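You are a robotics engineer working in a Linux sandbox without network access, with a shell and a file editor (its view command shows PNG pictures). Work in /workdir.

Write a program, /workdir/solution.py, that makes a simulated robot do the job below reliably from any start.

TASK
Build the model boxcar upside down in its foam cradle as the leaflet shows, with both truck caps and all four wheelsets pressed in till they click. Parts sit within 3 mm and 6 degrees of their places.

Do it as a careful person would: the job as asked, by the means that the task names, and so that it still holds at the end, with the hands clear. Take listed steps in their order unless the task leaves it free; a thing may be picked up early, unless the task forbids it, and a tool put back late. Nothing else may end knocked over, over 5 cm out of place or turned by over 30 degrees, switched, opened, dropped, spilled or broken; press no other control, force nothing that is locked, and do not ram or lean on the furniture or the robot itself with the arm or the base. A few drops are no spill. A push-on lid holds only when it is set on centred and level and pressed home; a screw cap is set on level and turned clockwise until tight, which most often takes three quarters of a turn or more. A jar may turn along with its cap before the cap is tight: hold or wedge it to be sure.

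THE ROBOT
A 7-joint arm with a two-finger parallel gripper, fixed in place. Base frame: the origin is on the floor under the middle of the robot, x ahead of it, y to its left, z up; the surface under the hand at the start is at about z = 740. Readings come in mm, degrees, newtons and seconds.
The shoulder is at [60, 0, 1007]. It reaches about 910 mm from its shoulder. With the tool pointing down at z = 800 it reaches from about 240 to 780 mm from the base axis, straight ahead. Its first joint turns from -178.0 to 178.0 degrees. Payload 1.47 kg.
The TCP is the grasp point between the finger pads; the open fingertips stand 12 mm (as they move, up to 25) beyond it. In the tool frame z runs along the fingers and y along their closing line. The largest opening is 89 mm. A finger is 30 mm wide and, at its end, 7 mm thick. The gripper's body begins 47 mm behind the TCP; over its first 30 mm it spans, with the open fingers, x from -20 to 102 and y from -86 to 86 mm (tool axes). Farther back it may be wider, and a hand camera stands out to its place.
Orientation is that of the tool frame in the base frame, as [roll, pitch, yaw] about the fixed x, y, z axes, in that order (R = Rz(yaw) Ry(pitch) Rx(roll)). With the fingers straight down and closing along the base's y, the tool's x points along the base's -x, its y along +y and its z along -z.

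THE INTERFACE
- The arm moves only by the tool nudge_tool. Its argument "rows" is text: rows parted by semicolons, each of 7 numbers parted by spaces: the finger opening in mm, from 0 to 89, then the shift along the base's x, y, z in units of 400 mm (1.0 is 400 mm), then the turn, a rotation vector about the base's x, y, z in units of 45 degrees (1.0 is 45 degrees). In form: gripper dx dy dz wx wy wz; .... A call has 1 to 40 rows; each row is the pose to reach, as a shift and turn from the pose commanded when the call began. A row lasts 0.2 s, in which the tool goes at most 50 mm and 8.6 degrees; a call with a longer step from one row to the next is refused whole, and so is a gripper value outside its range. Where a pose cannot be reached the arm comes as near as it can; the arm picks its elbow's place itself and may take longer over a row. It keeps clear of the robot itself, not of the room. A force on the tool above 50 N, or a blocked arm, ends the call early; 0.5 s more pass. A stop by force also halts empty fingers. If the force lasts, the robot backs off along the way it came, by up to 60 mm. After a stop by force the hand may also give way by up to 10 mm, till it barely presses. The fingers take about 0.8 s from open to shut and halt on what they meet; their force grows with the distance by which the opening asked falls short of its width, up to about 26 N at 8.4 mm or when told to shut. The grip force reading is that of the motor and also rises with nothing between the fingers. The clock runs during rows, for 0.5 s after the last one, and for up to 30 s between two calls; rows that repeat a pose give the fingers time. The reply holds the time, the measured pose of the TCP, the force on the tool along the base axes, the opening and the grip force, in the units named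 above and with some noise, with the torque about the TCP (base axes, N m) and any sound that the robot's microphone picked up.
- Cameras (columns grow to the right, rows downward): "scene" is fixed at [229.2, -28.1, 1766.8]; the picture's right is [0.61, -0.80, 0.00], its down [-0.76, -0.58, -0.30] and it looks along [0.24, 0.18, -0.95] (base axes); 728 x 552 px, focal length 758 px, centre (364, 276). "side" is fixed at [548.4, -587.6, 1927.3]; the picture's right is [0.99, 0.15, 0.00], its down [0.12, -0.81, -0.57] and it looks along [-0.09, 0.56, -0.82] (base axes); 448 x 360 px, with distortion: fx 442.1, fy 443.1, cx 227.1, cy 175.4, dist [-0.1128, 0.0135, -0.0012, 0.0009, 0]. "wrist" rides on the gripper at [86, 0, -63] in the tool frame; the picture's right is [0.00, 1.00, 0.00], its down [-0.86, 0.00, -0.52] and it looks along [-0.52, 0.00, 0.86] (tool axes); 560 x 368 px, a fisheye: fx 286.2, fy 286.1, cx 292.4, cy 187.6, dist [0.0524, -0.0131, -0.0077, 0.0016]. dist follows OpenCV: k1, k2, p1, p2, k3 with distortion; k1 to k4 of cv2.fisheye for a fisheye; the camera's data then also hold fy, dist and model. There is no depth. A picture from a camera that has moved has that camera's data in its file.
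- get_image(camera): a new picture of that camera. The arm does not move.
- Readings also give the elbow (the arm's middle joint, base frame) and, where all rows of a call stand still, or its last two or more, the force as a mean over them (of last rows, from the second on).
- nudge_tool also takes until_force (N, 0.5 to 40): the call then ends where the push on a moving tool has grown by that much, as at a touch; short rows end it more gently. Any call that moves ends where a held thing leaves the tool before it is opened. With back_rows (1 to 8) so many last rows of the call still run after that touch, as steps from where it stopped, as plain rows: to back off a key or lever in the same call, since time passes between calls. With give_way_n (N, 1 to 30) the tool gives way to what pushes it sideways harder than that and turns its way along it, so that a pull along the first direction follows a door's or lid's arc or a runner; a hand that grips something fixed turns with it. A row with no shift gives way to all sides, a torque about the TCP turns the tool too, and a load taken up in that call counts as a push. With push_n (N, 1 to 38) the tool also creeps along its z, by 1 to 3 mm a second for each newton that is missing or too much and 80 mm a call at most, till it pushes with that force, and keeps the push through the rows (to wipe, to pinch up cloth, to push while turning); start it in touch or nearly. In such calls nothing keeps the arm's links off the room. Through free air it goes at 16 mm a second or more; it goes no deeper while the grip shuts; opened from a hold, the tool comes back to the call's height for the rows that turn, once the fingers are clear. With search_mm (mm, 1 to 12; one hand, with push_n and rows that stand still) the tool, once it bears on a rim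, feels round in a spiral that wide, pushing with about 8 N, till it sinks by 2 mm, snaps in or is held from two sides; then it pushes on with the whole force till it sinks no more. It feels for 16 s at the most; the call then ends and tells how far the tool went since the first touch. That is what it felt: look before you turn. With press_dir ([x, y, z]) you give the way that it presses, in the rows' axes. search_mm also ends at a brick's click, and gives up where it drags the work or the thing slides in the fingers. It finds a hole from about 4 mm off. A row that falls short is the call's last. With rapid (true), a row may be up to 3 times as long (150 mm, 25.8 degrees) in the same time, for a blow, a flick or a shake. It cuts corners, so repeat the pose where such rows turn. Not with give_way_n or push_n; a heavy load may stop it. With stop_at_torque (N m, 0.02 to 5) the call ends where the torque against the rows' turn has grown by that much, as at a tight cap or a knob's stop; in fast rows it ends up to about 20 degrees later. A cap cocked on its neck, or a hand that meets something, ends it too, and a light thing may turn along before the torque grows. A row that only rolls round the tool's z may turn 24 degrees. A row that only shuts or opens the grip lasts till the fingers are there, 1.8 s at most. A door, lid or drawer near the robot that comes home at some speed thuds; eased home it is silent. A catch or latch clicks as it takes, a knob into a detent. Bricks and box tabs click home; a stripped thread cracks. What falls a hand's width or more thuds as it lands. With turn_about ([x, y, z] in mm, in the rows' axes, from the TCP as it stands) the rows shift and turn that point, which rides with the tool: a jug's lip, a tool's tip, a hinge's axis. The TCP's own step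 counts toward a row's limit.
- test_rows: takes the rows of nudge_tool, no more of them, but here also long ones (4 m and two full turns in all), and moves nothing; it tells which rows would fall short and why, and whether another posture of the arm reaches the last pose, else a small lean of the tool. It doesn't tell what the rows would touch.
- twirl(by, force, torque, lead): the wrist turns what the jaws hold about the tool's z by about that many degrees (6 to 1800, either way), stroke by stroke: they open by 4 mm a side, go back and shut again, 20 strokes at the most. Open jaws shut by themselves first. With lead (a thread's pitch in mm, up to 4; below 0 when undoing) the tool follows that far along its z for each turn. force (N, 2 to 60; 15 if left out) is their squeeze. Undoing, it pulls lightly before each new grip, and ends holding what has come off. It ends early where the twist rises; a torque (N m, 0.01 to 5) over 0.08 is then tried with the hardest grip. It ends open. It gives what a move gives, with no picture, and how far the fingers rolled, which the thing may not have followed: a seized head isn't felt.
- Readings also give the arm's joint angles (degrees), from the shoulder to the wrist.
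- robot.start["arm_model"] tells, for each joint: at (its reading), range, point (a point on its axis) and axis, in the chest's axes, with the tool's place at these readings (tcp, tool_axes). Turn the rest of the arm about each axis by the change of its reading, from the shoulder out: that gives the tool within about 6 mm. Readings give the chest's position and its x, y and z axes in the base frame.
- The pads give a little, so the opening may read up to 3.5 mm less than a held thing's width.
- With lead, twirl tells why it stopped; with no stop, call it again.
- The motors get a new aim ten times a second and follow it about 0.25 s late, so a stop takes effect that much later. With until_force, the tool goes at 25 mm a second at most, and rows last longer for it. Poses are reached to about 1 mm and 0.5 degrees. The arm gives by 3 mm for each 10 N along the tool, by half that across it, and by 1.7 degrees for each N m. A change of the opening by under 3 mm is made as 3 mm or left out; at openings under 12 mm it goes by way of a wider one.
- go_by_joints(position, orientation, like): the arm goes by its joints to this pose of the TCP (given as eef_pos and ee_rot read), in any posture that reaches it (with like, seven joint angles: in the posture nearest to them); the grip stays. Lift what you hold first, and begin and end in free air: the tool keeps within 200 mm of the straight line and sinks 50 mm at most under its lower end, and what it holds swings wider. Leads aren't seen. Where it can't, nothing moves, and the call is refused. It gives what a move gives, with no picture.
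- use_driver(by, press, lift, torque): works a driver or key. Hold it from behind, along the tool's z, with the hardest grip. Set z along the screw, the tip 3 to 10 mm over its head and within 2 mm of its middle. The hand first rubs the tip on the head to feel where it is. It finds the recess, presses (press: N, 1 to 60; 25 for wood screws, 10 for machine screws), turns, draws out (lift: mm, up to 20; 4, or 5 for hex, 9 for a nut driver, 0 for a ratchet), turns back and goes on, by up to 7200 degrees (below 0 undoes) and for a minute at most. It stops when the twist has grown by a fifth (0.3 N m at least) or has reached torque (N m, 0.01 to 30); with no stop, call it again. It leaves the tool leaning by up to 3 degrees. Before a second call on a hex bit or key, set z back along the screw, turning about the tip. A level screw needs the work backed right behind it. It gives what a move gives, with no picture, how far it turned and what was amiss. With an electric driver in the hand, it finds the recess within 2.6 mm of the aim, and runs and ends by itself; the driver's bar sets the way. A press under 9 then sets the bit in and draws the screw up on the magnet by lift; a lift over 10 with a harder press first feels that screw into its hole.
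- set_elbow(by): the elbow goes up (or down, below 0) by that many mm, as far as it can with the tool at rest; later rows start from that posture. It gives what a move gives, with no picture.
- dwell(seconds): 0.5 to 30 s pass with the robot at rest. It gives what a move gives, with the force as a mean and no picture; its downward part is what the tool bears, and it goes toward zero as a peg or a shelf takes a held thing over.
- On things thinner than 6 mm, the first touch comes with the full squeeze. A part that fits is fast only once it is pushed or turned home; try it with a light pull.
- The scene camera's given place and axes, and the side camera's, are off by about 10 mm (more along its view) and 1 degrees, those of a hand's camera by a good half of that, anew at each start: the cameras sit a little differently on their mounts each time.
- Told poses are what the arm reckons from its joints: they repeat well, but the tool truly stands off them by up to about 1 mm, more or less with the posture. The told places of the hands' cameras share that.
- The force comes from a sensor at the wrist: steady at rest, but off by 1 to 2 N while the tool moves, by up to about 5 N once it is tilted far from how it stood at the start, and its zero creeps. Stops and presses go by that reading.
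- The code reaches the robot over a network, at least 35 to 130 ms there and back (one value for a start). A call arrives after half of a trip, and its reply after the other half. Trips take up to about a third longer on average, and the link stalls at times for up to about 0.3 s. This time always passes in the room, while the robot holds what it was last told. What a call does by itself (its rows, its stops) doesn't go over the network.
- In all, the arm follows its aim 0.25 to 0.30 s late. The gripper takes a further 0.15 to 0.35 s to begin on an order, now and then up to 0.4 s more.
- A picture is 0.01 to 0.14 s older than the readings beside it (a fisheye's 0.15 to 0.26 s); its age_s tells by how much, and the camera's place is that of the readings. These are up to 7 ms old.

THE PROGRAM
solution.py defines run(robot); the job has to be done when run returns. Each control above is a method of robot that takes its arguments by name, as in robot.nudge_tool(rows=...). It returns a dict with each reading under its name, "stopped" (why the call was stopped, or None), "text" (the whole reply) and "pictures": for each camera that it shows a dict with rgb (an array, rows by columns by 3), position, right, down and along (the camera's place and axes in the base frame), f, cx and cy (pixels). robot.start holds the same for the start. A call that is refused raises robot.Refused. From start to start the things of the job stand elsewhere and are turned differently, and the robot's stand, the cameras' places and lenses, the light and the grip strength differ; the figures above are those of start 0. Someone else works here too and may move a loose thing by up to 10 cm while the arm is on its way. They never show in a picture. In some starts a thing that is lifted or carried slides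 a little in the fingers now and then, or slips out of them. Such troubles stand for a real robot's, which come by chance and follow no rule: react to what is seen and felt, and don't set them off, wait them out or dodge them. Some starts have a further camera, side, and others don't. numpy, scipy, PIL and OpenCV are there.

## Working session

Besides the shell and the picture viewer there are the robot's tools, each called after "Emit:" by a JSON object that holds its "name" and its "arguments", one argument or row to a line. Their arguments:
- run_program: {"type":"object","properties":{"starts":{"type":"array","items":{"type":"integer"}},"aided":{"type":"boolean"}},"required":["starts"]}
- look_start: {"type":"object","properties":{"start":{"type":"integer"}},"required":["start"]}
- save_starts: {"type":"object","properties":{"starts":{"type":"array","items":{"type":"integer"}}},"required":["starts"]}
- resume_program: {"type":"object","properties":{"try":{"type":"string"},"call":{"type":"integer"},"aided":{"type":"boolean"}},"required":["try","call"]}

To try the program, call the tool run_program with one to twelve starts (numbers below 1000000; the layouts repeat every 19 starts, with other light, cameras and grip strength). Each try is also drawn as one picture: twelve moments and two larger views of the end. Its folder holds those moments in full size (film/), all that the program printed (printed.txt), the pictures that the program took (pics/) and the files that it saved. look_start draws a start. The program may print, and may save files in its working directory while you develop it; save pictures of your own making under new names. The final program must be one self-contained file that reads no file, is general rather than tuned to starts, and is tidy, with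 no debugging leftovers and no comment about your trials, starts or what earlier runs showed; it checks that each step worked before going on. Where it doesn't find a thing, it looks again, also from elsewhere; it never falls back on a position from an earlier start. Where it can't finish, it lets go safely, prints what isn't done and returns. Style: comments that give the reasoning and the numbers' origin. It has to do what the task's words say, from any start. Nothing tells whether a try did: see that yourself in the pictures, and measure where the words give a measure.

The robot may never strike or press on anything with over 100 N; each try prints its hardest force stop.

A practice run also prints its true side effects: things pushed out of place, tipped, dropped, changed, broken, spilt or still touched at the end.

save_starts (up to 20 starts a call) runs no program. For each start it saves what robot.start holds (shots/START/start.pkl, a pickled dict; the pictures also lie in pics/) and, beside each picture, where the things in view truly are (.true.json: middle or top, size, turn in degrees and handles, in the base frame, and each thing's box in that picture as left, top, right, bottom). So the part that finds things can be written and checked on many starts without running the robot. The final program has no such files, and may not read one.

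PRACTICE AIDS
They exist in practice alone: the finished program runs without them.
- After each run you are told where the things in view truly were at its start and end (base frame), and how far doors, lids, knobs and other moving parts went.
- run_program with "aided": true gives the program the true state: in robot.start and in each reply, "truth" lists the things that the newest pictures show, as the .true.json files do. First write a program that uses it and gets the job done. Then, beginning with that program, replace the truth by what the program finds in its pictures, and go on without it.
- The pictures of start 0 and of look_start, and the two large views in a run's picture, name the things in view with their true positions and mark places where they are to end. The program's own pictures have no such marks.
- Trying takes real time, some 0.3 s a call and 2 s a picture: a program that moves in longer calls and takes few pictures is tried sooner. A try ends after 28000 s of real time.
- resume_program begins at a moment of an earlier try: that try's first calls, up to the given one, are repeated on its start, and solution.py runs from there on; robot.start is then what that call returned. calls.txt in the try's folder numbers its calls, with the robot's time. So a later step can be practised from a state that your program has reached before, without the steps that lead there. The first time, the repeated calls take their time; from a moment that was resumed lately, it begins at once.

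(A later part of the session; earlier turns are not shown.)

```bash
cd /workdir; mkdir -p v; python3 -c "
import pickle,cv2,numpy as np,json
for i in range(19):
    s=pickle.load(open(f'shots/{i}/start.pkl','rb'))
    print(i,s['eef_pos'],s['ee_rot'],{c:(p['rgb'].shape,np.round(p['position']).tolist(),p['f'],p.get('model')) for c,p in s['pictures'].items()})
    th={}
    for c in s['pictures']:
        for t in json.load(open(f'shots/{i}/pics/000_{c}.true.json'))['things']:
            th[(t['name'],tuple(t['centre']))]=t
    for k,t in sorted(th.items()): print('    ',t['name'],t['centre'],t['size'],t['yaw'],t['tilt'],t['foot_top_z'])
s=pickle.load(open('shots/0/start.pkl','rb'))
im=s['pictures']['scene']['rgb'][:,:,::-1]
cv2.imwrite('v/a.png',cv2.resize(im[40:430,90:600],None,fx=3,fy=3,interpolation=cv2.INTER_CUBIC))
"
```

```text
0 [328.8, 388.7, 1077.6] [180.0, 0.0, 180.0] {'scene': ((552, 728, 3), [229.0, -28.0, 1767.0], 758.3, None), 'wrist': ((368, 560, 3), [242.0, 389.0, 1141.0], 286.2, 'fisheye'), 'side': ((360, 448, 3), [548.0, -588.0, 1927.0], 442.1, 'radial')}
     boxcar body [495.0, 198.0, 785.0] [228.0, 56.0, 75.0] -45.0 0 [748.0, 823.0]
     boxcar leaflet [569.0, 304.0, 885.0] [420.0, 136.0, 290.0] -44.0 0 [740.0, 1030.0]
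     knuckle coupler [243.0, 385.0, 745.0] [54.0, 17.0, 11.0] 44.0 0 [740.0, 751.0]
     knuckle coupler [296.0, 353.0, 745.0] [54.0, 17.0, 11.0] 63.0 0 [740.0, 751.0]
     steel weight [290.0, 265.0, 744.0] [86.0, 22.0, 9.0] 55.0 0 [740.0, 749.0]
     truck cap [347.0, 441.0, 745.0] [14.0, 14.0, 11.0] -160.0 0 [740.0, 751.0]
     truck cap [416.0, 206.0, 745.0] [14.0, 14.0, 11.0] 50.0 0 [740.0, 751.0]
     truck frame [472.0, -42.0, 748.0] [50.0, 48.0, 16.0] -61.0 0 [740.0, 756.0]
     truck frame [711.0, 74.0, 748.0] [50.0, 48.0, 16.0] -12.0 0 [740.0, 756.0]
     underframe [389.0, 155.0, 746.0] [226.0, 46.0, 13.0] -44.0 0 [740.0, 753.0]
     wheelset [566.0, -132.0, 750.0] [21.0, 50.0, 21.0] -158.0 0 [740.0, 761.0]
     wheelset [610.0, 55.0, 750.0] [21.0, 50.0, 21.0] -15.0 0 [740.0, 761.0]
     wheelset [677.0, -58.0, 750.0] [21.0, 50.0, 21.0] 41.0 0 [740.0, 761.0]
     wheelset [803.0, 37.0, 750.0] [21.0, 50.0, 21.0] 28.0 0 [740.0, 761.0]
1 [357.2, 351.7, 1111.8] [-179.9, 0.0, -179.8] {'scene': ((552, 728, 3), [-66.0, 261.0, 1754.0], 758.3, None), 'wrist': ((368, 560, 3), [272.0, 351.0, 1175.0], 286.2, 'fisheye'), 'side': ((360, 448, 3), [289.0, -501.0, 1413.0], 417.8, 'radial')}
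     boxcar body [389.0, 375.0, 785.0] [228.0, 56.0, 75.0] -45.0 0 [748.0, 823.0]
     boxcar leaflet [542.0, 414.0, 885.0] [420.0, 136.0, 290.0] -45.0 0 [740.0, 1030.0]
     knuckle coupler [69.0, 479.0, 745.0] [54.0, 17.0, 11.0] 9.0 0 [740.0, 751.0]
     knuckle coupler [193.0, 568.0, 745.0] [54.0, 17.0, 11.0] 155.0 0 [740.0, 751.0]
     steel weight [318.0, 576.0, 744.0] [86.0, 22.0, 9.0] -127.0 0 [740.0, 749.0]
     truck cap [84.0, 424.0, 745.0] [14.0, 14.0, 11.0] -176.0 0 [740.0, 751.0]
     truck cap [116.0, 626.0, 745.0] [14.0, 14.0, 11.0] -66.0 0 [740.0, 751.0]
     truck frame [431.0, 74.0, 748.0] [50.0, 48.0, 16.0] 124.0 0 [740.0, 756.0]
     truck frame [567.0, 172.0, 748.0] [50.0, 48.0, 16.0] 101.0 0 [740.0, 756.0]
     underframe [291.0, 287.0, 746.0] [226.0, 46.0, 13.0] 162.0 0 [740.0, 753.0]
     wheelset [380.0, 136.0, 750.0] [21.0, 50.0, 21.0] 16.0 0 [740.0, 761.0]
     wheelset [517.0, 222.0, 750.0] [21.0, 50.0, 21.0] 131.0 0 [740.0, 761.0]
     wheelset [543.0, -9.0, 750.0] [21.0, 50.0, 21.0] 58.0 0 [740.0, 761.0]
     wheelset [620.0, 54.0, 750.0] [21.0, 50.0, 21.0] -150.0 0 [740.0, 761.0]
2 [303.5, 338.3, 1040.2] [-180.0, 0.0, -180.0] {'scene': ((552, 728, 3), [276.0, 181.0, 2191.0], 674.0, None), 'wrist': ((368, 560, 3), [217.0, 338.0, 1104.0], 286.2, 'fisheye'), 'side': ((360, 448, 3), [503.0, -407.0, 1673.0], 369.4, 'radial')}
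     boxcar body [460.0, 233.0, 785.0] [228.0, 56.0, 75.0] -45.0 0 [748.0, 823.0]
     boxcar leaflet [574.0, 306.0, 885.0] [420.0, 136.0, 290.0] -47.0 0 [740.0, 1030.0]
     hinge [148.0, 693.0, 1101.0] [34.0, 76.0, 7.0] -37.0 0 [1097.0, 1104.0]
     knuckle coupler [171.0, 419.0, 745.0] [54.0, 17.0, 11.0] -136.0 0 [740.0, 751.0]
     knuckle coupler [270.0, 466.0, 745.0] [54.0, 17.0, 11.0] -154.0 0 [740.0, 751.0]
     steel weight [343.0, 503.0, 744.0] [86.0, 22.0, 9.0] 165.0 0 [740.0, 749.0]
     truck cap [128.0, 358.0, 745.0] [14.0, 14.0, 11.0] -30.0 0 [740.0, 751.0]
     truck cap [183.0, 284.0, 745.0] [14.0, 14.0, 11.0] 168.0 0 [740.0, 751.0]
     truck frame [748.0, -17.0, 748.0] [50.0, 48.0, 16.0] 86.0 0 [740.0, 756.0]
     truck frame [762.0, 106.0, 748.0] [50.0, 48.0, 16.0] 103.0 0 [740.0, 756.0]
     underframe [276.0, 288.0, 746.0] [226.0, 46.0, 13.0] -50.0 0 [740.0, 753.0]
     wheelset [454.0, 60.0, 750.0] [21.0, 50.0, 21.0] -149.0 0 [740.0, 761.0]
     wheelset [508.0, 19.0, 752.0] [21.0, 50.0, 21.0] 90.0 14 [737.0, 768.0]
     wheelset [514.0, -56.0, 752.0] [21.0, 50.0, 21.0] -31.0 23 [736.0, 768.0]
     wheelset [601.0, 17.0, 750.0] [21.0, 50.0, 21.0] -169.0 0 [740.0, 761.0]
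3 [439.2, -19.2, 1065.1] [-179.7, 0.1, 180.0] {'scene': ((552, 728, 3), [242.0, 90.0, 1807.0], 718.1, None), 'wrist': ((368, 560, 3), [353.0, -19.0, 1129.0], 286.2, 'fisheye'), 'side': ((360, 448, 3), [801.0, -454.0, 1466.0], 357.5, 'radial')}
     boxcar body [530.0, 304.0, 785.0] [228.0, 56.0, 75.0] -45.0 0 [748.0, 823.0]
     knuckle coupler [317.0, 438.0, 745.0] [54.0, 17.0, 11.0] 170.0 0 [740.0, 751.0]
     knuckle coupler [434.0, 295.0, 745.0] [54.0, 17.0, 11.0] 97.0 0 [740.0, 751.0]
     steel weight [416.0, 544.0, 744.0] [86.0, 22.0, 9.0] -109.0 0 [740.0, 749.0]
     truck cap [194.0, 471.0, 745.0] [14.0, 14.0, 11.0] 114.0 0 [740.0, 751.0]
     truck cap [392.0, 455.0, 745.0] [14.0, 14.0, 11.0] -31.0 0 [740.0, 751.0]
     truck frame [557.0, 177.0, 748.0] [50.0, 48.0, 16.0] 132.0 0 [740.0, 756.0]
     truck frame [739.0, 75.0, 748.0] [50.0, 48.0, 16.0] -105.0 0 [740.0, 756.0]
     underframe [422.0, 193.0, 746.0] [226.0, 46.0, 13.0] 138.0 0 [740.0, 753.0]
     wheelset [655.0, -80.0, 750.0] [21.0, 50.0, 21.0] 140.0 0 [740.0, 761.0]
     wheelset [745.0, -36.0, 750.0] [21.0, 50.0, 21.0] 68.0 0 [740.0, 761.0]
     wheelset [786.0, 197.0, 750.0] [21.0, 50.0, 21.0] -39.0 0 [740.0, 761.0]
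     wheelset [880.0, 111.0, 750.0] [21.0, 50.0, 21.0] 32.0 0 [740.0, 761.0]
     wheelset holder [629.0, 50.0, 743.0] [176.0, 52.0, 7.0] -45.0 0 [740.0, 747.0]
4 [454.5, 85.7, 1012.6] [179.9, -0.1, -180.0] {'scene': ((552, 728, 3), [240.0, -197.0, 2091.0], 758.3, None), 'wrist': ((368, 560, 3), [368.0, 86.0, 1076.0], 286.2, 'fisheye'), 'side': ((360, 448, 3), [-223.0, 265.0, 1458.0], 400.0, 'radial')}
     boxcar body [530.0, 233.0, 785.0] [228.0, 56.0, 75.0] -45.0 0 [748.0, 823.0]
     boxcar leaflet [630.0, 334.0, 885.0] [420.0, 136.0, 290.0] -45.0 0 [740.0, 1030.0]
     knuckle coupler [347.0, 184.0, 745.0] [54.0, 17.0, 11.0] 148.0 0 [740.0, 751.0]
     knuckle coupler [362.0, 391.0, 745.0] [54.0, 17.0, 11.0] 115.0 0 [740.0, 751.0]
     steel weight [240.0, 423.0, 744.0] [86.0, 22.0, 9.0] -42.0 0 [740.0, 749.0]
     truck cap [282.0, 462.0, 745.0] [14.0, 14.0, 11.0] -96.0 0 [740.0, 751.0]
     truck cap [374.0, 487.0, 745.0] [14.0, 14.0, 11.0] -47.0 0 [740.0, 751.0]
     truck frame [547.0, -43.0, 748.0] [50.0, 48.0, 16.0] -149.0 0 [740.0, 756.0]
     truck frame [759.0, -90.0, 748.0] [50.0, 48.0, 16.0] 43.0 0 [740.0, 756.0]
     underframe [375.0, 251.0, 746.0] [226.0, 46.0, 13.0] -52.0 0 [740.0, 753.0]
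     wheelset [485.0, 31.0, 750.0] [21.0, 50.0, 21.0] 77.0 0 [740.0, 761.0]
     wheelset [509.0, 98.0, 750.0] [21.0, 50.0, 21.0] 77.0 0 [740.0, 761.0]
     wheelset [716.0, -155.0, 750.0] [21.0, 50.0, 21.0] 125.0 0 [740.0, 761.0]
     wheelset [789.0, 121.0, 750.0] [21.0, 50.0, 21.0] -173.0 0 [740.0, 761.0]
     wheelset holder [629.0, -21.0, 743.0] [176.0, 52.0, 7.0] -45.0 0 [740.0, 747.0]
5 [391.4, 10.6, 1051.6] [180.0, 0.0, 179.9] {'scene': ((552, 728, 3), [532.0, -233.0, 1780.0], 496.2, None), 'wrist': ((368, 560, 3), [306.0, 10.0, 1115.0], 286.2, 'fisheye'), 'side': ((360, 448, 3), [-68.0, 594.0, 1478.0], 410.0, 'radial')}
     boxcar body [540.0, 90.0, 785.0] [228.0, 56.0, 75.0] -90.0 0 [748.0, 823.0]
     boxcar leaflet [664.0, 62.0, 885.0] [420.0, 136.0, 290.0] -89.0 0 [740.0, 1030.0]
     knuckle coupler [425.0, 54.0, 745.0] [54.0, 17.0, 11.0] 131.0 0 [740.0, 751.0]
     knuckle coupler [457.0, 135.0, 745.0] [54.0, 17.0, 11.0] -121.0 0 [740.0, 751.0]
     steel weight [597.0, 409.0, 744.0] [86.0, 22.0, 9.0] -87.0 0 [740.0, 749.0]
     truck cap [405.0, 430.0, 745.0] [14.0, 14.0, 11.0] 174.0 0 [740.0, 751.0]
     truck cap [419.0, 368.0, 745.0] [14.0, 14.0, 11.0] -22.0 0 [740.0, 751.0]
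     truck frame [534.0, -162.0, 748.0] [50.0, 48.0, 16.0] 113.0 0 [740.0, 756.0]
     truck frame [635.0, -291.0, 748.0] [50.0, 48.0, 16.0] 101.0 0 [740.0, 756.0]
     underframe [372.0, 210.0, 746.0] [226.0, 46.0, 13.0] 78.0 0 [740.0, 753.0]
     wheelset [368.0, -64.0, 750.0] [21.0, 50.0, 21.0] 39.0 0 [740.0, 761.0]
     wheelset [421.0, -154.0, 752.0] [21.0, 50.0, 21.0] -102.0 35 [734.0, 770.0]
     wheelset [519.0, -283.0, 750.0] [21.0, 50.0, 21.0] 98.0 0 [740.0, 761.0]
     wheelset [668.0, -201.0, 750.0] [21.0, 50.0, 21.0] 44.0 0 [740.0, 761.0]
     wheelset holder [438.0, -157.0, 743.0] [176.0, 52.0, 7.0] -89.0 0 [740.0, 747.0]
6 [181.8, 439.2, 1070.8] [-180.0, 0.0, 180.0] {'scene': ((552, 728, 3), [330.0, -180.0, 1811.0], 604.0, None), 'wrist': ((368, 560, 3), [96.0, 440.0, 1135.0], 286.2, 'fisheye'), 'side': ((360, 448, 3), [710.0, -805.0, 1721.0], 442.1, 'radial')}
     boxcar body [424.0, 269.0, 785.0] [228.0, 56.0, 75.0] -45.0 0 [748.0, 823.0]
     boxcar leaflet [516.0, 368.0, 885.0] [420.0, 136.0, 290.0] -44.0 0 [740.0, 1030.0]
     coach bolt [-77.0, 650.0, 1109.0] [85.0, 24.0, 24.0] -18.0 0 [1097.0, 1121.0]
     hinge [112.0, 729.0, 1101.0] [34.0, 76.0, 7.0] -37.0 0 [1097.0, 1104.0]
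     knuckle coupler [235.0, 422.0, 745.0] [54.0, 17.0, 11.0] -156.0 0 [740.0, 751.0]
     knuckle coupler [322.0, 262.0, 745.0] [54.0, 17.0, 11.0] -51.0 0 [740.0, 751.0]
     steel weight [296.0, 554.0, 744.0] [86.0, 22.0, 9.0] -89.0 0 [740.0, 749.0]
     truck cap [154.0, 474.0, 745.0] [14.0, 14.0, 11.0] -157.0 0 [740.0, 751.0]
     truck cap [386.0, 61.0, 745.0] [14.0, 14.0, 11.0] 55.0 0 [740.0, 751.0]
     truck frame [556.0, 138.0, 748.0] [50.0, 48.0, 16.0] 168.0 0 [740.0, 756.0]
     truck frame [697.0, -10.0, 748.0] [50.0, 48.0, 16.0] -45.0 0 [740.0, 756.0]
     underframe [274.0, 225.0, 746.0] [226.0, 46.0, 13.0] 136.0 0 [740.0, 753.0]
     wheelset [416.0, 118.0, 752.0] [21.0, 50.0, 21.0] -129.0 8 [739.0, 766.0]
     wheelset [482.0, -40.0, 750.0] [21.0, 50.0, 21.0] 107.0 0 [740.0, 761.0]
     wheelset [595.0, -19.0, 750.0] [21.0, 50.0, 21.0] 111.0 0 [740.0, 761.0]
     wheelset [686.0, 107.0, 750.0] [21.0, 50.0, 21.0] 0.0 0 [740.0, 761.0]
7 [452.4, 98.8, 1050.0] [-180.0, 0.0, 180.0] {'scene': ((552, 728, 3), [97.0, -130.0, 2125.0], 758.3, None), 'wrist': ((368, 560, 3), [366.0, 99.0, 1114.0], 286.2, 'fisheye'), 'side': ((360, 448, 3), [649.0, -688.0, 1379.0], 431.4, 'radial')}
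     boxcar body [530.0, 163.0, 785.0] [228.0, 56.0, 75.0] -45.0 0 [748.0, 823.0]
     boxcar leaflet [611.0, 263.0, 885.0] [420.0, 136.0, 290.0] -44.0 0 [740.0, 1030.0]
     knuckle coupler [282.0, 310.0, 745.0] [54.0, 17.0, 11.0] -57.0 0 [740.0, 751.0]
     knuckle coupler [318.0, 226.0, 745.0] [54.0, 17.0, 11.0] 26.0 0 [740.0, 751.0]
     steel weight [320.0, 397.0, 744.0] [86.0, 22.0, 9.0] 142.0 0 [740.0, 749.0]
     truck cap [231.0, 198.0, 745.0] [14.0, 14.0, 11.0] -161.0 0 [740.0, 751.0]
     truck cap [393.0, 324.0, 745.0] [14.0, 14.0, 11.0] -1.0 0 [740.0, 751.0]
     truck frame [643.0, 10.0, 748.0] [50.0, 48.0, 16.0] 59.0 0 [740.0, 756.0]
     truck frame [867.0, 38.0, 748.0] [50.0, 48.0, 16.0] 157.0 0 [740.0, 756.0]
     underframe [438.0, 110.0, 746.0] [226.0, 46.0, 13.0] 138.0 0 [740.0, 753.0]
     wheelset [431.0, 10.0, 750.0] [21.0, 50.0, 21.0] 96.0 0 [740.0, 761.0]
     wheelset [585.0, -150.0, 750.0] [21.0, 50.0, 21.0] -136.0 0 [740.0, 761.0]
     wheelset [726.0, -44.0, 750.0] [21.0, 50.0, 21.0] -101.0 0 [740.0, 761.0]
     wheelset [763.0, -4.0, 750.0] [21.0, 50.0, 21.0] 31.0 0 [740.0, 761.0]
     wheelset holder [629.0, -92.0, 743.0] [176.0, 52.0, 7.0] -45.0 0 [740.0, 747.0]
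8 [210.7, 298.9, 1115.8] [-180.0, 0.0, -180.0] {'scene': ((552, 728, 3), [577.0, 165.0, 1799.0], 541.9, None), 'wrist': ((368, 560, 3), [125.0, 299.0, 1179.0], 286.2, 'fisheye'), 'side': ((360, 448, 3), [624.0, -887.0, 2199.0], 442.1, 'radial')}
     boxcar body [460.0, 233.0, 785.0] [228.0, 56.0, 75.0] -45.0 0 [748.0, 823.0]
     boxcar leaflet [526.0, 358.0, 885.0] [420.0, 136.0, 290.0] -44.0 0 [740.0, 1030.0]
     hinge [148.0, 693.0, 1101.0] [34.0, 76.0, 7.0] -37.0 0 [1097.0, 1104.0]
     knuckle coupler [186.0, 295.0, 745.0] [54.0, 17.0, 11.0] 41.0 0 [740.0, 751.0]
     knuckle coupler [361.0, 346.0, 745.0] [54.0, 17.0, 11.0] -132.0 0 [740.0, 751.0]
     steel weight [297.0, 341.0, 744.0] [86.0, 22.0, 9.0] -129.0 0 [740.0, 749.0]
     truck cap [168.0, 344.0, 745.0] [14.0, 14.0, 11.0] -175.0 0 [740.0, 751.0]
     truck cap [453.0, 137.0, 745.0] [14.0, 14.0, 11.0] 109.0 0 [740.0, 751.0]
     truck frame [603.0, 83.0, 748.0] [50.0, 48.0, 16.0] -61.0 0 [740.0, 756.0]
     truck frame [757.0, 146.0, 748.0] [50.0, 48.0, 16.0] -142.0 0 [740.0, 756.0]
     underframe [326.0, 132.0, 746.0] [226.0, 46.0, 13.0] -34.0 0 [740.0, 753.0]
     wheelset [498.0, 94.0, 750.0] [21.0, 50.0, 21.0] -70.0 0 [740.0, 761.0]
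     wheelset [626.0, -151.0, 750.0] [21.0, 50.0, 21.0] 58.0 0 [740.0, 761.0]
     wheelset [675.0, -15.0, 751.0] [21.0, 50.0, 21.0] 68.0 55 [736.0, 765.0]
     wheelset [723.0, -12.0, 750.0] [21.0, 50.0, 21.0] -89.0 0 [740.0, 761.0]
9 [250.5, 410.8, 1031.8] [180.0, 0.0, 180.0] {'scene': ((552, 728, 3), [434.0, 351.0, 1821.0], 674.5, None), 'wrist': ((368, 560, 3), [163.0, 411.0, 1096.0], 286.2, 'fisheye'), 'side': ((360, 448, 3), [380.0, -536.0, 1430.0], 406.4, 'radial')}
     boxcar body [460.0, 304.0, 785.0] [228.0, 56.0, 75.0] -45.0 0 [748.0, 823.0]
     boxcar leaflet [554.0, 398.0, 885.0] [420.0, 136.0, 290.0] -44.0 0 [740.0, 1030.0]
     hinge [148.0, 764.0, 1101.0] [34.0, 76.0, 7.0] -37.0 0 [1097.0, 1104.0]
     knuckle coupler [247.0, 497.0, 745.0] [54.0, 17.0, 11.0] 60.0 0 [740.0, 751.0]
     knuckle coupler [295.0, 339.0, 745.0] [54.0, 17.0, 11.0] 67.0 0 [740.0, 751.0]
     steel weight [215.0, 385.0, 744.0] [86.0, 22.0, 9.0] 35.0 0 [740.0, 749.0]
     truck cap [187.0, 580.0, 745.0] [14.0, 14.0, 11.0] -123.0 0 [740.0, 751.0]
     truck cap [341.0, 598.0, 745.0] [14.0, 14.0, 11.0] 36.0 0 [740.0, 751.0]
     truck frame [475.0, 50.0, 748.0] [50.0, 48.0, 16.0] 149.0 0 [740.0, 756.0]
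     truck frame [709.0, 16.0, 748.0] [50.0, 48.0, 16.0] -18.0 0 [740.0, 756.0]
     underframe [351.0, 184.0, 746.0] [226.0, 46.0, 13.0] -46.0 0 [740.0, 753.0]
     wheelset [455.0, 170.0, 752.0] [21.0, 50.0, 21.0] -163.0 8 [739.0, 766.0]
     wheelset [559.0, -37.0, 750.0] [21.0, 50.0, 21.0] 42.0 0 [740.0, 761.0]
     wheelset [601.0, 153.0, 750.0] [21.0, 50.0, 21.0] 27.0 0 [740.0, 761.0]
     wheelset [768.0, 214.0, 750.0] [21.0, 50.0, 21.0] -90.0 0 [740.0, 761.0]
10 [348.7, 358.4, 1032.0] [180.0, 0.0, -180.0] {'scene': ((552, 728, 3), [485.0, -50.0, 1786.0], 605.9, None), 'wrist': ((368, 560, 3), [262.0, 358.0, 1096.0], 286.2, 'fisheye'), 'side': ((360, 448, 3), [858.0, -714.0, 1676.0], 442.1, 'radial')}
     boxcar body [601.0, 375.0, 785.0] [228.0, 56.0, 75.0] -45.0 0 [748.0, 823.0]
     boxcar leaflet [701.0, 475.0, 885.0] [420.0, 136.0, 290.0] -45.0 0 [740.0, 1030.0]
     knuckle coupler [380.0, 360.0, 745.0] [54.0, 17.0, 11.0] -46.0 0 [740.0, 751.0]
     knuckle coupler [453.0, 552.0, 745.0] [54.0, 17.0, 11.0] 127.0 0 [740.0, 751.0]
     steel weight [317.0, 541.0, 744.0] [86.0, 22.0, 9.0] -171.0 0 [740.0, 749.0]
     truck cap [367.0, 467.0, 745.0] [14.0, 14.0, 11.0] 110.0 0 [740.0, 751.0]
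     truck cap [438.0, 335.0, 745.0] [14.0, 14.0, 11.0] -36.0 0 [740.0, 751.0]
     truck frame [658.0, 62.0, 748.0] [50.0, 48.0, 16.0] 33.0 0 [740.0, 756.0]
     truck frame [772.0, -23.0, 748.0] [50.0, 48.0, 16.0] -164.0 0 [740.0, 756.0]
     underframe [476.0, 372.0, 746.0] [226.0, 46.0, 13.0] -45.0 0 [740.0, 753.0]
     wheelset [599.0, 230.0, 750.0] [21.0, 50.0, 21.0] -160.0 0 [740.0, 761.0]
     wheelset [752.0, 249.0, 750.0] [21.0, 50.0, 21.0] -85.0 0 [740.0, 761.0]
     wheelset [757.0, 163.0, 750.0] [21.0, 50.0, 21.0] 175.0 0 [740.0, 761.0]
     wheelset [868.0, 158.0, 750.0] [21.0, 50.0, 21.0] 114.0 0 [740.0, 761.0]
11 [369.0, 130.8, 1048.7] [179.9, 0.0, -180.0] {'scene': ((552, 728, 3), [273.0, 6.0, 1829.0], 714.3, None), 'wrist': ((368, 560, 3), [283.0, 130.0, 1112.0], 286.2, 'fisheye'), 'side': ((360, 448, 3), [648.0, -647.0, 1466.0], 395.3, 'radial')}
     boxcar body [601.0, 233.0, 785.0] [228.0, 56.0, 75.0] -45.0 0 [748.0, 823.0]
     boxcar leaflet [701.0, 334.0, 885.0] [420.0, 136.0, 290.0] -45.0 0 [740.0, 1030.0]
     knuckle coupler [416.0, 437.0, 745.0] [54.0, 17.0, 11.0] -151.0 0 [740.0, 751.0]
     knuckle coupler [432.0, 521.0, 745.0] [54.0, 17.0, 11.0] -2.0 0 [740.0, 751.0]
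     steel weight [415.0, 292.0, 744.0] [86.0, 22.0, 9.0] 129.0 0 [740.0, 749.0]
     truck cap [282.0, 316.0, 745.0] [14.0, 14.0, 11.0] -163.0 0 [740.0, 751.0]
     truck cap [346.0, 443.0, 745.0] [14.0, 14.0, 11.0] 143.0 0 [740.0, 751.0]
     truck frame [729.0, 89.0, 748.0] [50.0, 48.0, 16.0] -3.0 0 [740.0, 756.0]
     truck frame [843.0, 101.0, 748.0] [50.0, 48.0, 16.0] 72.0 0 [740.0, 756.0]
     underframe [529.0, 123.0, 746.0] [226.0, 46.0, 13.0] 160.0 0 [740.0, 753.0]
     wheelset [598.0, -25.0, 750.0] [21.0, 50.0, 21.0] -6.0 0 [740.0, 761.0]
     wheelset [684.0, -72.0, 751.0] [21.0, 50.0, 21.0] -12.0 159 [737.0, 764.0]
     wheelset [779.0, -145.0, 750.0] [21.0, 50.0, 21.0] -39.0 0 [740.0, 761.0]
     wheelset [904.0, -3.0, 750.0] [21.0, 50.0, 21.0] -46.0 0 [740.0, 761.0]
12 [386.2, -67.9, 1087.5] [-180.0, 0.1, 179.9] {'scene': ((552, 728, 3), [340.0, -416.0, 1801.0], 547.0, None), 'wrist': ((368, 560, 3), [301.0, -68.0, 1151.0], 286.2, 'fisheye'), 'side': ((360, 448, 3), [-338.0, -869.0, 1746.0], 442.1, 'radial')}
     boxcar body [440.0, -210.0, 785.0] [228.0, 56.0, 75.0] -90.0 0 [748.0, 823.0]
     boxcar leaflet [581.0, -210.0, 885.0] [420.0, 136.0, 290.0] -90.0 0 [740.0, 1030.0]
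     hinge [545.0, 335.0, 1101.0] [34.0, 76.0, 7.0] -82.0 0 [1097.0, 1104.0]
     knuckle coupler [259.0, -61.0, 745.0] [54.0, 17.0, 11.0] -90.0 0 [740.0, 751.0]
     knuckle coupler [312.0, -2.0, 745.0] [54.0, 17.0, 11.0] -37.0 0 [740.0, 751.0]
     steel weight [417.0, 11.0, 744.0] [86.0, 22.0, 9.0] -123.0 0 [740.0, 749.0]
     truck cap [345.0, 145.0, 745.0] [14.0, 14.0, 11.0] 165.0 0 [740.0, 751.0]
     truck cap [540.0, 67.0, 745.0] [14.0, 14.0, 11.0] -95.0 0 [740.0, 751.0]
     truck frame [438.0, -497.0, 748.0] [50.0, 48.0, 16.0] 27.0 0 [740.0, 756.0]
     truck frame [456.0, -396.0, 748.0] [50.0, 48.0, 16.0] 81.0 0 [740.0, 756.0]
     underframe [353.0, -168.0, 746.0] [226.0, 46.0, 13.0] -92.0 0 [740.0, 753.0]
     wheelset [281.0, -212.0, 750.0] [21.0, 50.0, 21.0] -74.0 0 [740.0, 761.0]
     wheelset [286.0, -595.0, 750.0] [21.0, 50.0, 21.0] 102.0 0 [740.0, 761.0]
     wheelset [339.0, -340.0, 750.0] [21.0, 50.0, 21.0] 91.0 0 [740.0, 761.0]
     wheelset [560.0, -524.0, 750.0] [21.0, 50.0, 21.0] -45.0 0 [740.0, 761.0]
13 [416.3, 300.4, 1015.2] [180.0, 0.0, -180.0] {'scene': ((552, 728, 3), [284.0, -56.0, 2162.0], 758.3, None), 'wrist': ((368, 560, 3), [329.0, 301.0, 1079.0], 286.2, 'fisheye'), 'side': ((360, 448, 3), [500.0, -474.0, 1437.0], 373.1, 'radial')}
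     boxcar body [389.0, 375.0, 785.0] [228.0, 56.0, 75.0] -45.0 0 [748.0, 823.0]
     boxcar leaflet [489.0, 475.0, 885.0] [420.0, 136.0, 290.0] -45.0 0 [740.0, 1030.0]
     knuckle coupler [82.0, 492.0, 745.0] [54.0, 17.0, 11.0] -76.0 0 [740.0, 751.0]
     knuckle coupler [341.0, 345.0, 745.0] [54.0, 17.0, 11.0] 122.0 0 [740.0, 751.0]
     medium stone pier [689.0, 46.0, 782.0] [24.0, 38.0, 84.0] -45.0 0 [740.0, 824.0]
     steel weight [161.0, 480.0, 744.0] [86.0, 22.0, 9.0] 58.0 0 [740.0, 749.0]
     truck cap [191.0, 389.0, 745.0] [14.0, 14.0, 11.0] -39.0 0 [740.0, 751.0]
     truck cap [208.0, 703.0, 745.0] [14.0, 14.0, 11.0] -19.0 0 [740.0, 751.0]
     truck frame [628.0, 233.0, 748.0] [50.0, 48.0, 16.0] 134.0 0 [740.0, 756.0]
     truck frame [745.0, 206.0, 748.0] [50.0, 48.0, 16.0] 105.0 0 [740.0, 756.0]
     underframe [301.0, 279.0, 746.0] [226.0, 46.0, 13.0] -35.0 0 [740.0, 753.0]
     wheelset [455.0, 71.0, 750.0] [21.0, 50.0, 21.0] 48.0 0 [740.0, 761.0]
     wheelset [539.0, 211.0, 750.0] [21.0, 50.0, 21.0] -19.0 0 [740.0, 761.0]
     wheelset [596.0, 20.0, 750.0] [21.0, 50.0, 21.0] -48.0 0 [740.0, 761.0]
     wheelset [647.0, 64.0, 750.0] [21.0, 50.0, 21.0] -61.0 0 [740.0, 761.0]
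     wheelset holder [488.0, 120.0, 743.0] [176.0, 52.0, 7.0] -45.0 0 [740.0, 747.0]
14 [374.9, -88.0, 1080.7] [-180.0, 0.0, 180.0] {'scene': ((552, 728, 3), [384.0, 110.0, 1808.0], 742.9, None), 'wrist': ((368, 560, 3), [289.0, -88.0, 1144.0], 286.2, 'fisheye'), 'side': ((360, 448, 3), [626.0, -640.0, 1392.0], 391.4, 'radial')}
     knuckle coupler [256.0, 340.0, 745.0] [54.0, 17.0, 11.0] 131.0 0 [740.0, 751.0]
     knuckle coupler [440.0, 323.0, 745.0] [54.0, 17.0, 11.0] 61.0 0 [740.0, 751.0]
     steel weight [456.0, 463.0, 744.0] [86.0, 22.0, 9.0] 71.0 0 [740.0, 749.0]
     truck cap [328.0, 302.0, 745.0] [14.0, 14.0, 11.0] 56.0 0 [740.0, 751.0]
     truck cap [393.0, 475.0, 745.0] [14.0, 14.0, 11.0] 121.0 0 [740.0, 751.0]
     truck frame [698.0, 67.0, 748.0] [50.0, 48.0, 16.0] 100.0 0 [740.0, 756.0]
     truck frame [800.0, 7.0, 748.0] [50.0, 48.0, 16.0] -21.0 0 [740.0, 756.0]
     underframe [459.0, 45.0, 746.0] [226.0, 46.0, 13.0] -43.0 0 [740.0, 753.0]
     wheelset [419.0, 203.0, 750.0] [21.0, 50.0, 21.0] 47.0 0 [740.0, 761.0]
     wheelset [541.0, 79.0, 750.0] [21.0, 50.0, 21.0] -130.0 0 [740.0, 761.0]
     wheelset [695.0, -149.0, 750.0] [21.0, 50.0, 21.0] 7.0 11 [738.0, 763.0]
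     wheelset [827.0, -79.0, 750.0] [21.0, 50.0, 21.0] -158.0 0 [740.0, 761.0]
     wheelset holder [665.0, -56.0, 743.0] [176.0, 52.0, 7.0] -45.0 0 [740.0, 747.0]
15 [470.3, -51.2, 1044.9] [-179.9, 0.1, 179.9] {'scene': ((552, 728, 3), [23.0, 612.0, 1542.0], 698.6, None), 'wrist': ((368, 560, 3), [384.0, -51.0, 1108.0], 286.2, 'fisheye'), 'side': ((360, 448, 3), [-110.0, -798.0, 2208.0], 442.1, 'radial')}
     boxcar body [540.0, 90.0, 785.0] [228.0, 56.0, 75.0] -90.0 0 [748.0, 823.0]
     boxcar leaflet [668.0, 120.0, 885.0] [420.0, 136.0, 290.0] -90.0 0 [740.0, 1030.0]
     knuckle coupler [378.0, 410.0, 745.0] [54.0, 17.0, 11.0] -1.0 0 [740.0, 751.0]
     knuckle coupler [385.0, 333.0, 745.0] [54.0, 17.0, 11.0] 139.0 0 [740.0, 751.0]
     medium stone pier [520.0, -355.0, 782.0] [24.0, 38.0, 84.0] -90.0 0 [740.0, 824.0]
     steel weight [570.0, 407.0, 744.0] [86.0, 22.0, 9.0] 17.0 0 [740.0, 749.0]
     truck cap [401.0, 267.0, 745.0] [14.0, 14.0, 11.0] 133.0 0 [740.0, 751.0]
     truck cap [459.0, 444.0, 745.0] [14.0, 14.0, 11.0] 33.0 0 [740.0, 751.0]
     truck frame [601.0, -155.0, 748.0] [50.0, 48.0, 16.0] 155.0 0 [740.0, 756.0]
     truck frame [651.0, -243.0, 748.0] [50.0, 48.0, 16.0] -1.0 0 [740.0, 756.0]
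     underframe [425.0, 79.0, 746.0] [226.0, 46.0, 13.0] -77.0 0 [740.0, 753.0]
     wheelset [378.0, -111.0, 750.0] [21.0, 50.0, 21.0] -163.0 0 [740.0, 761.0]
     wheelset [392.0, -241.0, 750.0] [21.0, 50.0, 21.0] -147.0 11 [738.0, 763.0]
     wheelset [506.0, -227.0, 750.0] [21.0, 50.0, 21.0] 88.0 0 [740.0, 761.0]
     wheelset [512.0, -137.0, 750.0] [21.0, 50.0, 21.0] 66.0 0 [740.0, 761.0]
     wheelset holder [430.0, -160.0, 743.0] [176.0, 52.0, 7.0] -90.0 0 [740.0, 747.0]
16 [451.3, 241.8, 1054.6] [-180.0, 0.0, 180.0] {'scene': ((552, 728, 3), [262.0, 28.0, 1843.0], 673.6, None), 'wrist': ((368, 560, 3), [366.0, 242.0, 1117.0], 286.2, 'fisheye'), 'side': ((360, 448, 3), [572.0, -465.0, 1675.0], 355.9, 'radial')}
     boxcar body [566.0, 198.0, 785.0] [228.0, 56.0, 75.0] -45.0 0 [748.0, 823.0]
     boxcar leaflet [670.0, 277.0, 885.0] [420.0, 136.0, 290.0] -46.0 0 [740.0, 1030.0]
     knuckle coupler [323.0, 402.0, 745.0] [54.0, 17.0, 11.0] 80.0 0 [740.0, 751.0]
     knuckle coupler [358.0, 520.0, 745.0] [54.0, 17.0, 11.0] 86.0 0 [740.0, 751.0]
     steel weight [388.0, 266.0, 744.0] [86.0, 22.0, 9.0] -167.0 0 [740.0, 749.0]
     truck cap [217.0, 336.0, 745.0] [14.0, 14.0, 11.0] 172.0 0 [740.0, 751.0]
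     truck cap [449.0, 220.0, 745.0] [14.0, 14.0, 11.0] 151.0 0 [740.0, 751.0]
     truck frame [728.0, 29.0, 748.0] [50.0, 48.0, 16.0] -66.0 0 [740.0, 756.0]
     truck frame [860.0, 71.0, 748.0] [50.0, 48.0, 16.0] -90.0 0 [740.0, 756.0]
     underframe [480.0, 103.0, 746.0] [226.0, 46.0, 13.0] -39.0 0 [740.0, 753.0]
     wheelset [619.0, -77.0, 750.0] [21.0, 50.0, 21.0] -135.0 0 [740.0, 761.0]
     wheelset [717.0, -200.0, 750.0] [21.0, 50.0, 21.0] -20.0 0 [740.0, 761.0]
     wheelset [764.0, -156.0, 750.0] [21.0, 50.0, 21.0] -97.0 0 [740.0, 761.0]
     wheelset [790.0, -90.0, 750.0] [21.0, 50.0, 21.0] 139.0 0 [740.0, 761.0]
17 [314.7, 352.1, 1044.8] [-180.0, 0.0, -179.9] {'scene': ((552, 728, 3), [340.0, -168.0, 1816.0], 758.3, None), 'wrist': ((368, 560, 3), [229.0, 352.0, 1109.0], 286.2, 'fisheye'), 'side': ((360, 448, 3), [661.0, -867.0, 1745.0], 442.1, 'radial')}
     boxcar body [495.0, 198.0, 785.0] [228.0, 56.0, 75.0] -45.0 0 [748.0, 823.0]
     boxcar leaflet [578.0, 306.0, 885.0] [420.0, 136.0, 290.0] -45.0 0 [740.0, 1030.0]
     knuckle coupler [266.0, 293.0, 745.0] [54.0, 17.0, 11.0] 86.0 0 [740.0, 751.0]
     knuckle coupler [416.0, 39.0, 745.0] [54.0, 17.0, 11.0] 143.0 0 [740.0, 751.0]
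     steel weight [311.0, 474.0, 744.0] [86.0, 22.0, 9.0] 59.0 0 [740.0, 749.0]
     truck cap [179.0, 300.0, 745.0] [14.0, 14.0, 11.0] -83.0 0 [740.0, 751.0]
     truck cap [331.0, 138.0, 745.0] [14.0, 14.0, 11.0] 15.0 0 [740.0, 751.0]
     truck frame [657.0, 39.0, 748.0] [50.0, 48.0, 16.0] -43.0 0 [740.0, 756.0]
     truck frame [739.0, 95.0, 748.0] [50.0, 48.0, 16.0] -27.0 0 [740.0, 756.0]
     underframe [379.0, 181.0, 746.0] [226.0, 46.0, 13.0] 133.0 0 [740.0, 753.0]
     wheelset [603.0, -148.0, 750.0] [21.0, 50.0, 21.0] -87.0 0 [740.0, 761.0]
     wheelset [686.0, -160.0, 750.0] [21.0, 50.0, 21.0] -2.0 0 [740.0, 761.0]
     wheelset [799.0, -42.0, 750.0] [21.0, 50.0, 21.0] -165.0 0 [740.0, 761.0]
     wheelset [831.0, 43.0, 750.0] [21.0, 50.0, 21.0] -100.0 0 [740.0, 761.0]
18 [68.5, 385.7, 1052.8] [-180.0, 0.0, 180.0] {'scene': ((552, 728, 3), [462.0, 154.0, 1810.0], 539.7, None), 'wrist': ((368, 560, 3), [-18.0, 386.0, 1117.0], 286.2, 'fisheye'), 'side': ((360, 448, 3), [770.0, -1085.0, 1849.0], 442.1, 'radial')}
     hinge [183.0, 799.0, 1101.0] [34.0, 76.0, 7.0] -37.0 0 [1097.0, 1104.0]
     knuckle coupler [330.0, 412.0, 745.0] [54.0, 17.0, 11.0] -51.0 0 [740.0, 751.0]
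     knuckle coupler [346.0, 461.0, 745.0] [54.0, 17.0, 11.0] -19.0 0 [740.0, 751.0]
     steel weight [271.0, 543.0, 744.0] [86.0, 22.0, 9.0] 51.0 0 [740.0, 749.0]
     truck cap [269.0, 421.0, 745.0] [14.0, 14.0, 11.0] 79.0 0 [740.0, 751.0]
     truck cap [395.0, 499.0, 745.0] [14.0, 14.0, 11.0] 63.0 0 [740.0, 751.0]
     truck frame [652.0, 144.0, 748.0] [50.0, 48.0, 16.0] 113.0 0 [740.0, 756.0]
     truck frame [806.0, 112.0, 748.0] [50.0, 48.0, 16.0] 177.0 0 [740.0, 756.0]
     underframe [353.0, 301.0, 746.0] [226.0, 46.0, 13.0] 129.0 0 [740.0, 753.0]
     wheelset [473.0, 169.0, 750.0] [21.0, 50.0, 21.0] -151.0 0 [740.0, 761.0]
     wheelset [540.0, 181.0, 751.0] [21.0, 50.0, 21.0] 103.0 163 [737.0, 764.0]
     wheelset [596.0, 217.0, 750.0] [21.0, 50.0, 21.0] 176.0 0 [740.0, 761.0]
     wheelset [719.0, 188.0, 750.0] [21.0, 50.0, 21.0] -8.0 0 [740.0, 761.0]
```

View /workdir/v/a.png

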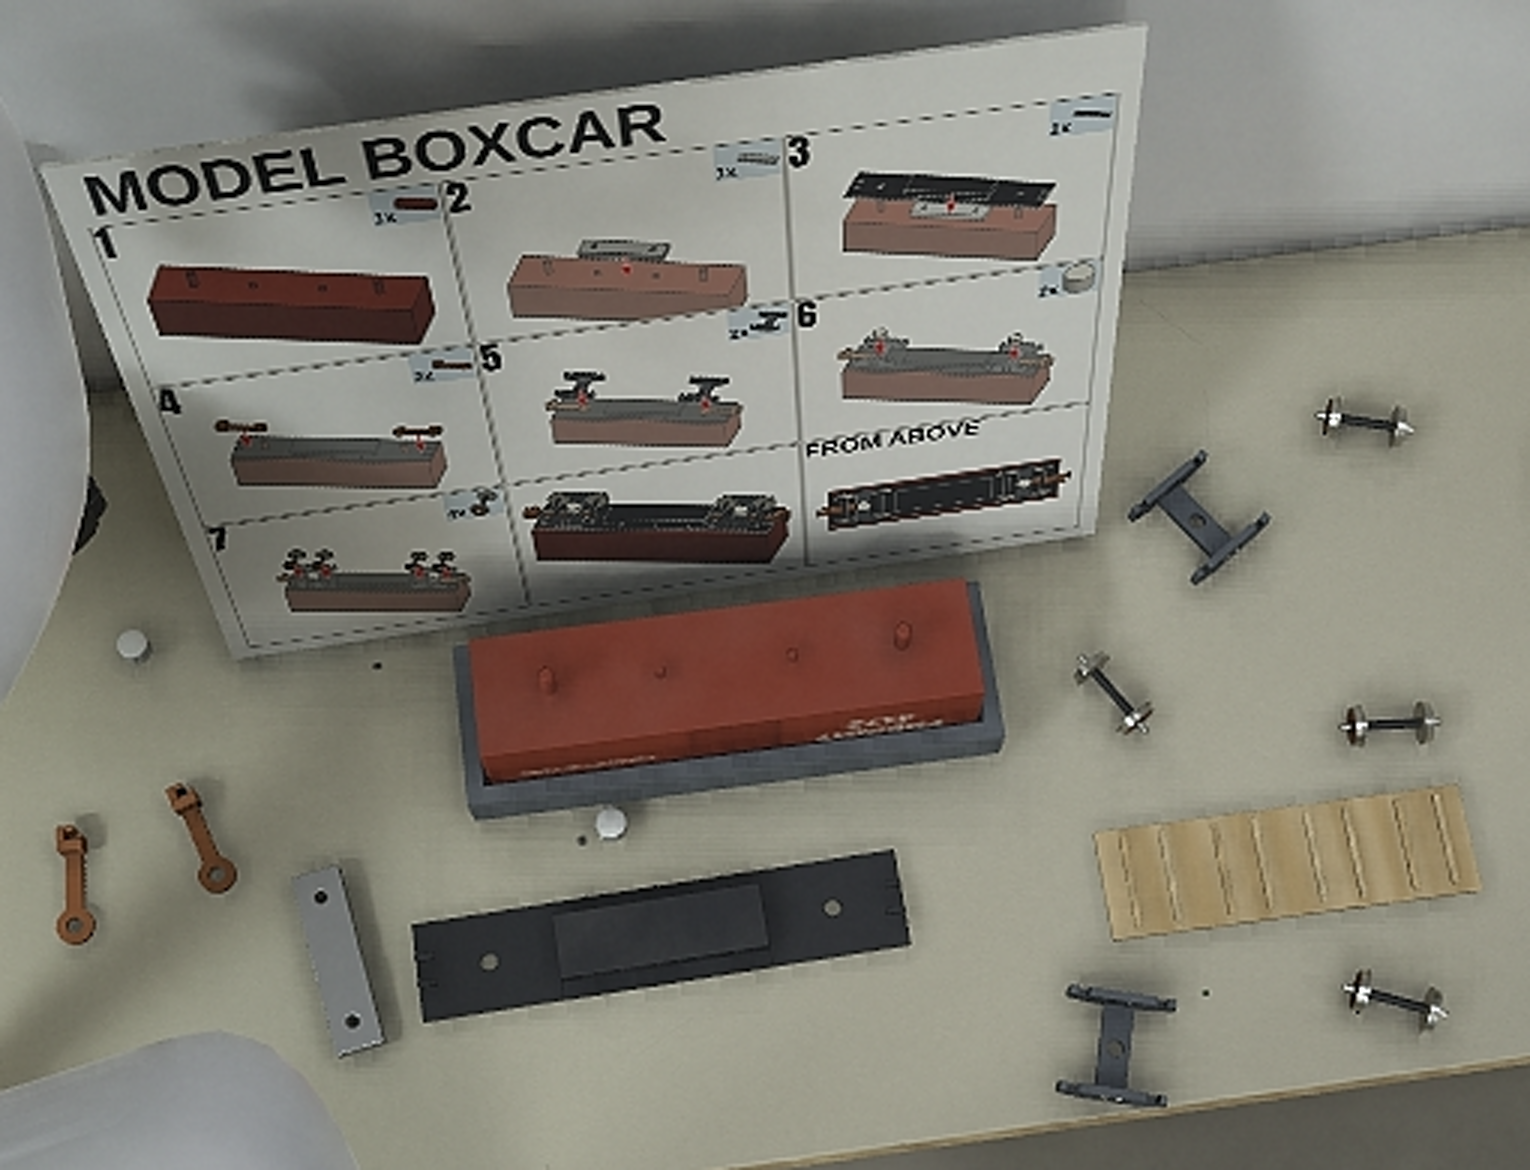

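```bash
cd /workdir; python3 -c "
import pickle,cv2,numpy as np,json
ims=[]
for i in range(1,19):
    s=pickle.load(open(f'shots/{i}/start.pkl','rb'))
    im=s['pictures']['scene']['rgb'][:,:,::-1].copy()
    cv2.putText(im,str(i),(10,30),0,1,(0,255,255),2)
    ims.append(im)
for k in range(3):
    a=ims[k*6:k*6+6]
    cv2.imwrite(f'v/m{k}.png',np.vstack([np.hstack(a[:3]),np.hstack(a[3:])]))
"
```

```text
(no output)
```

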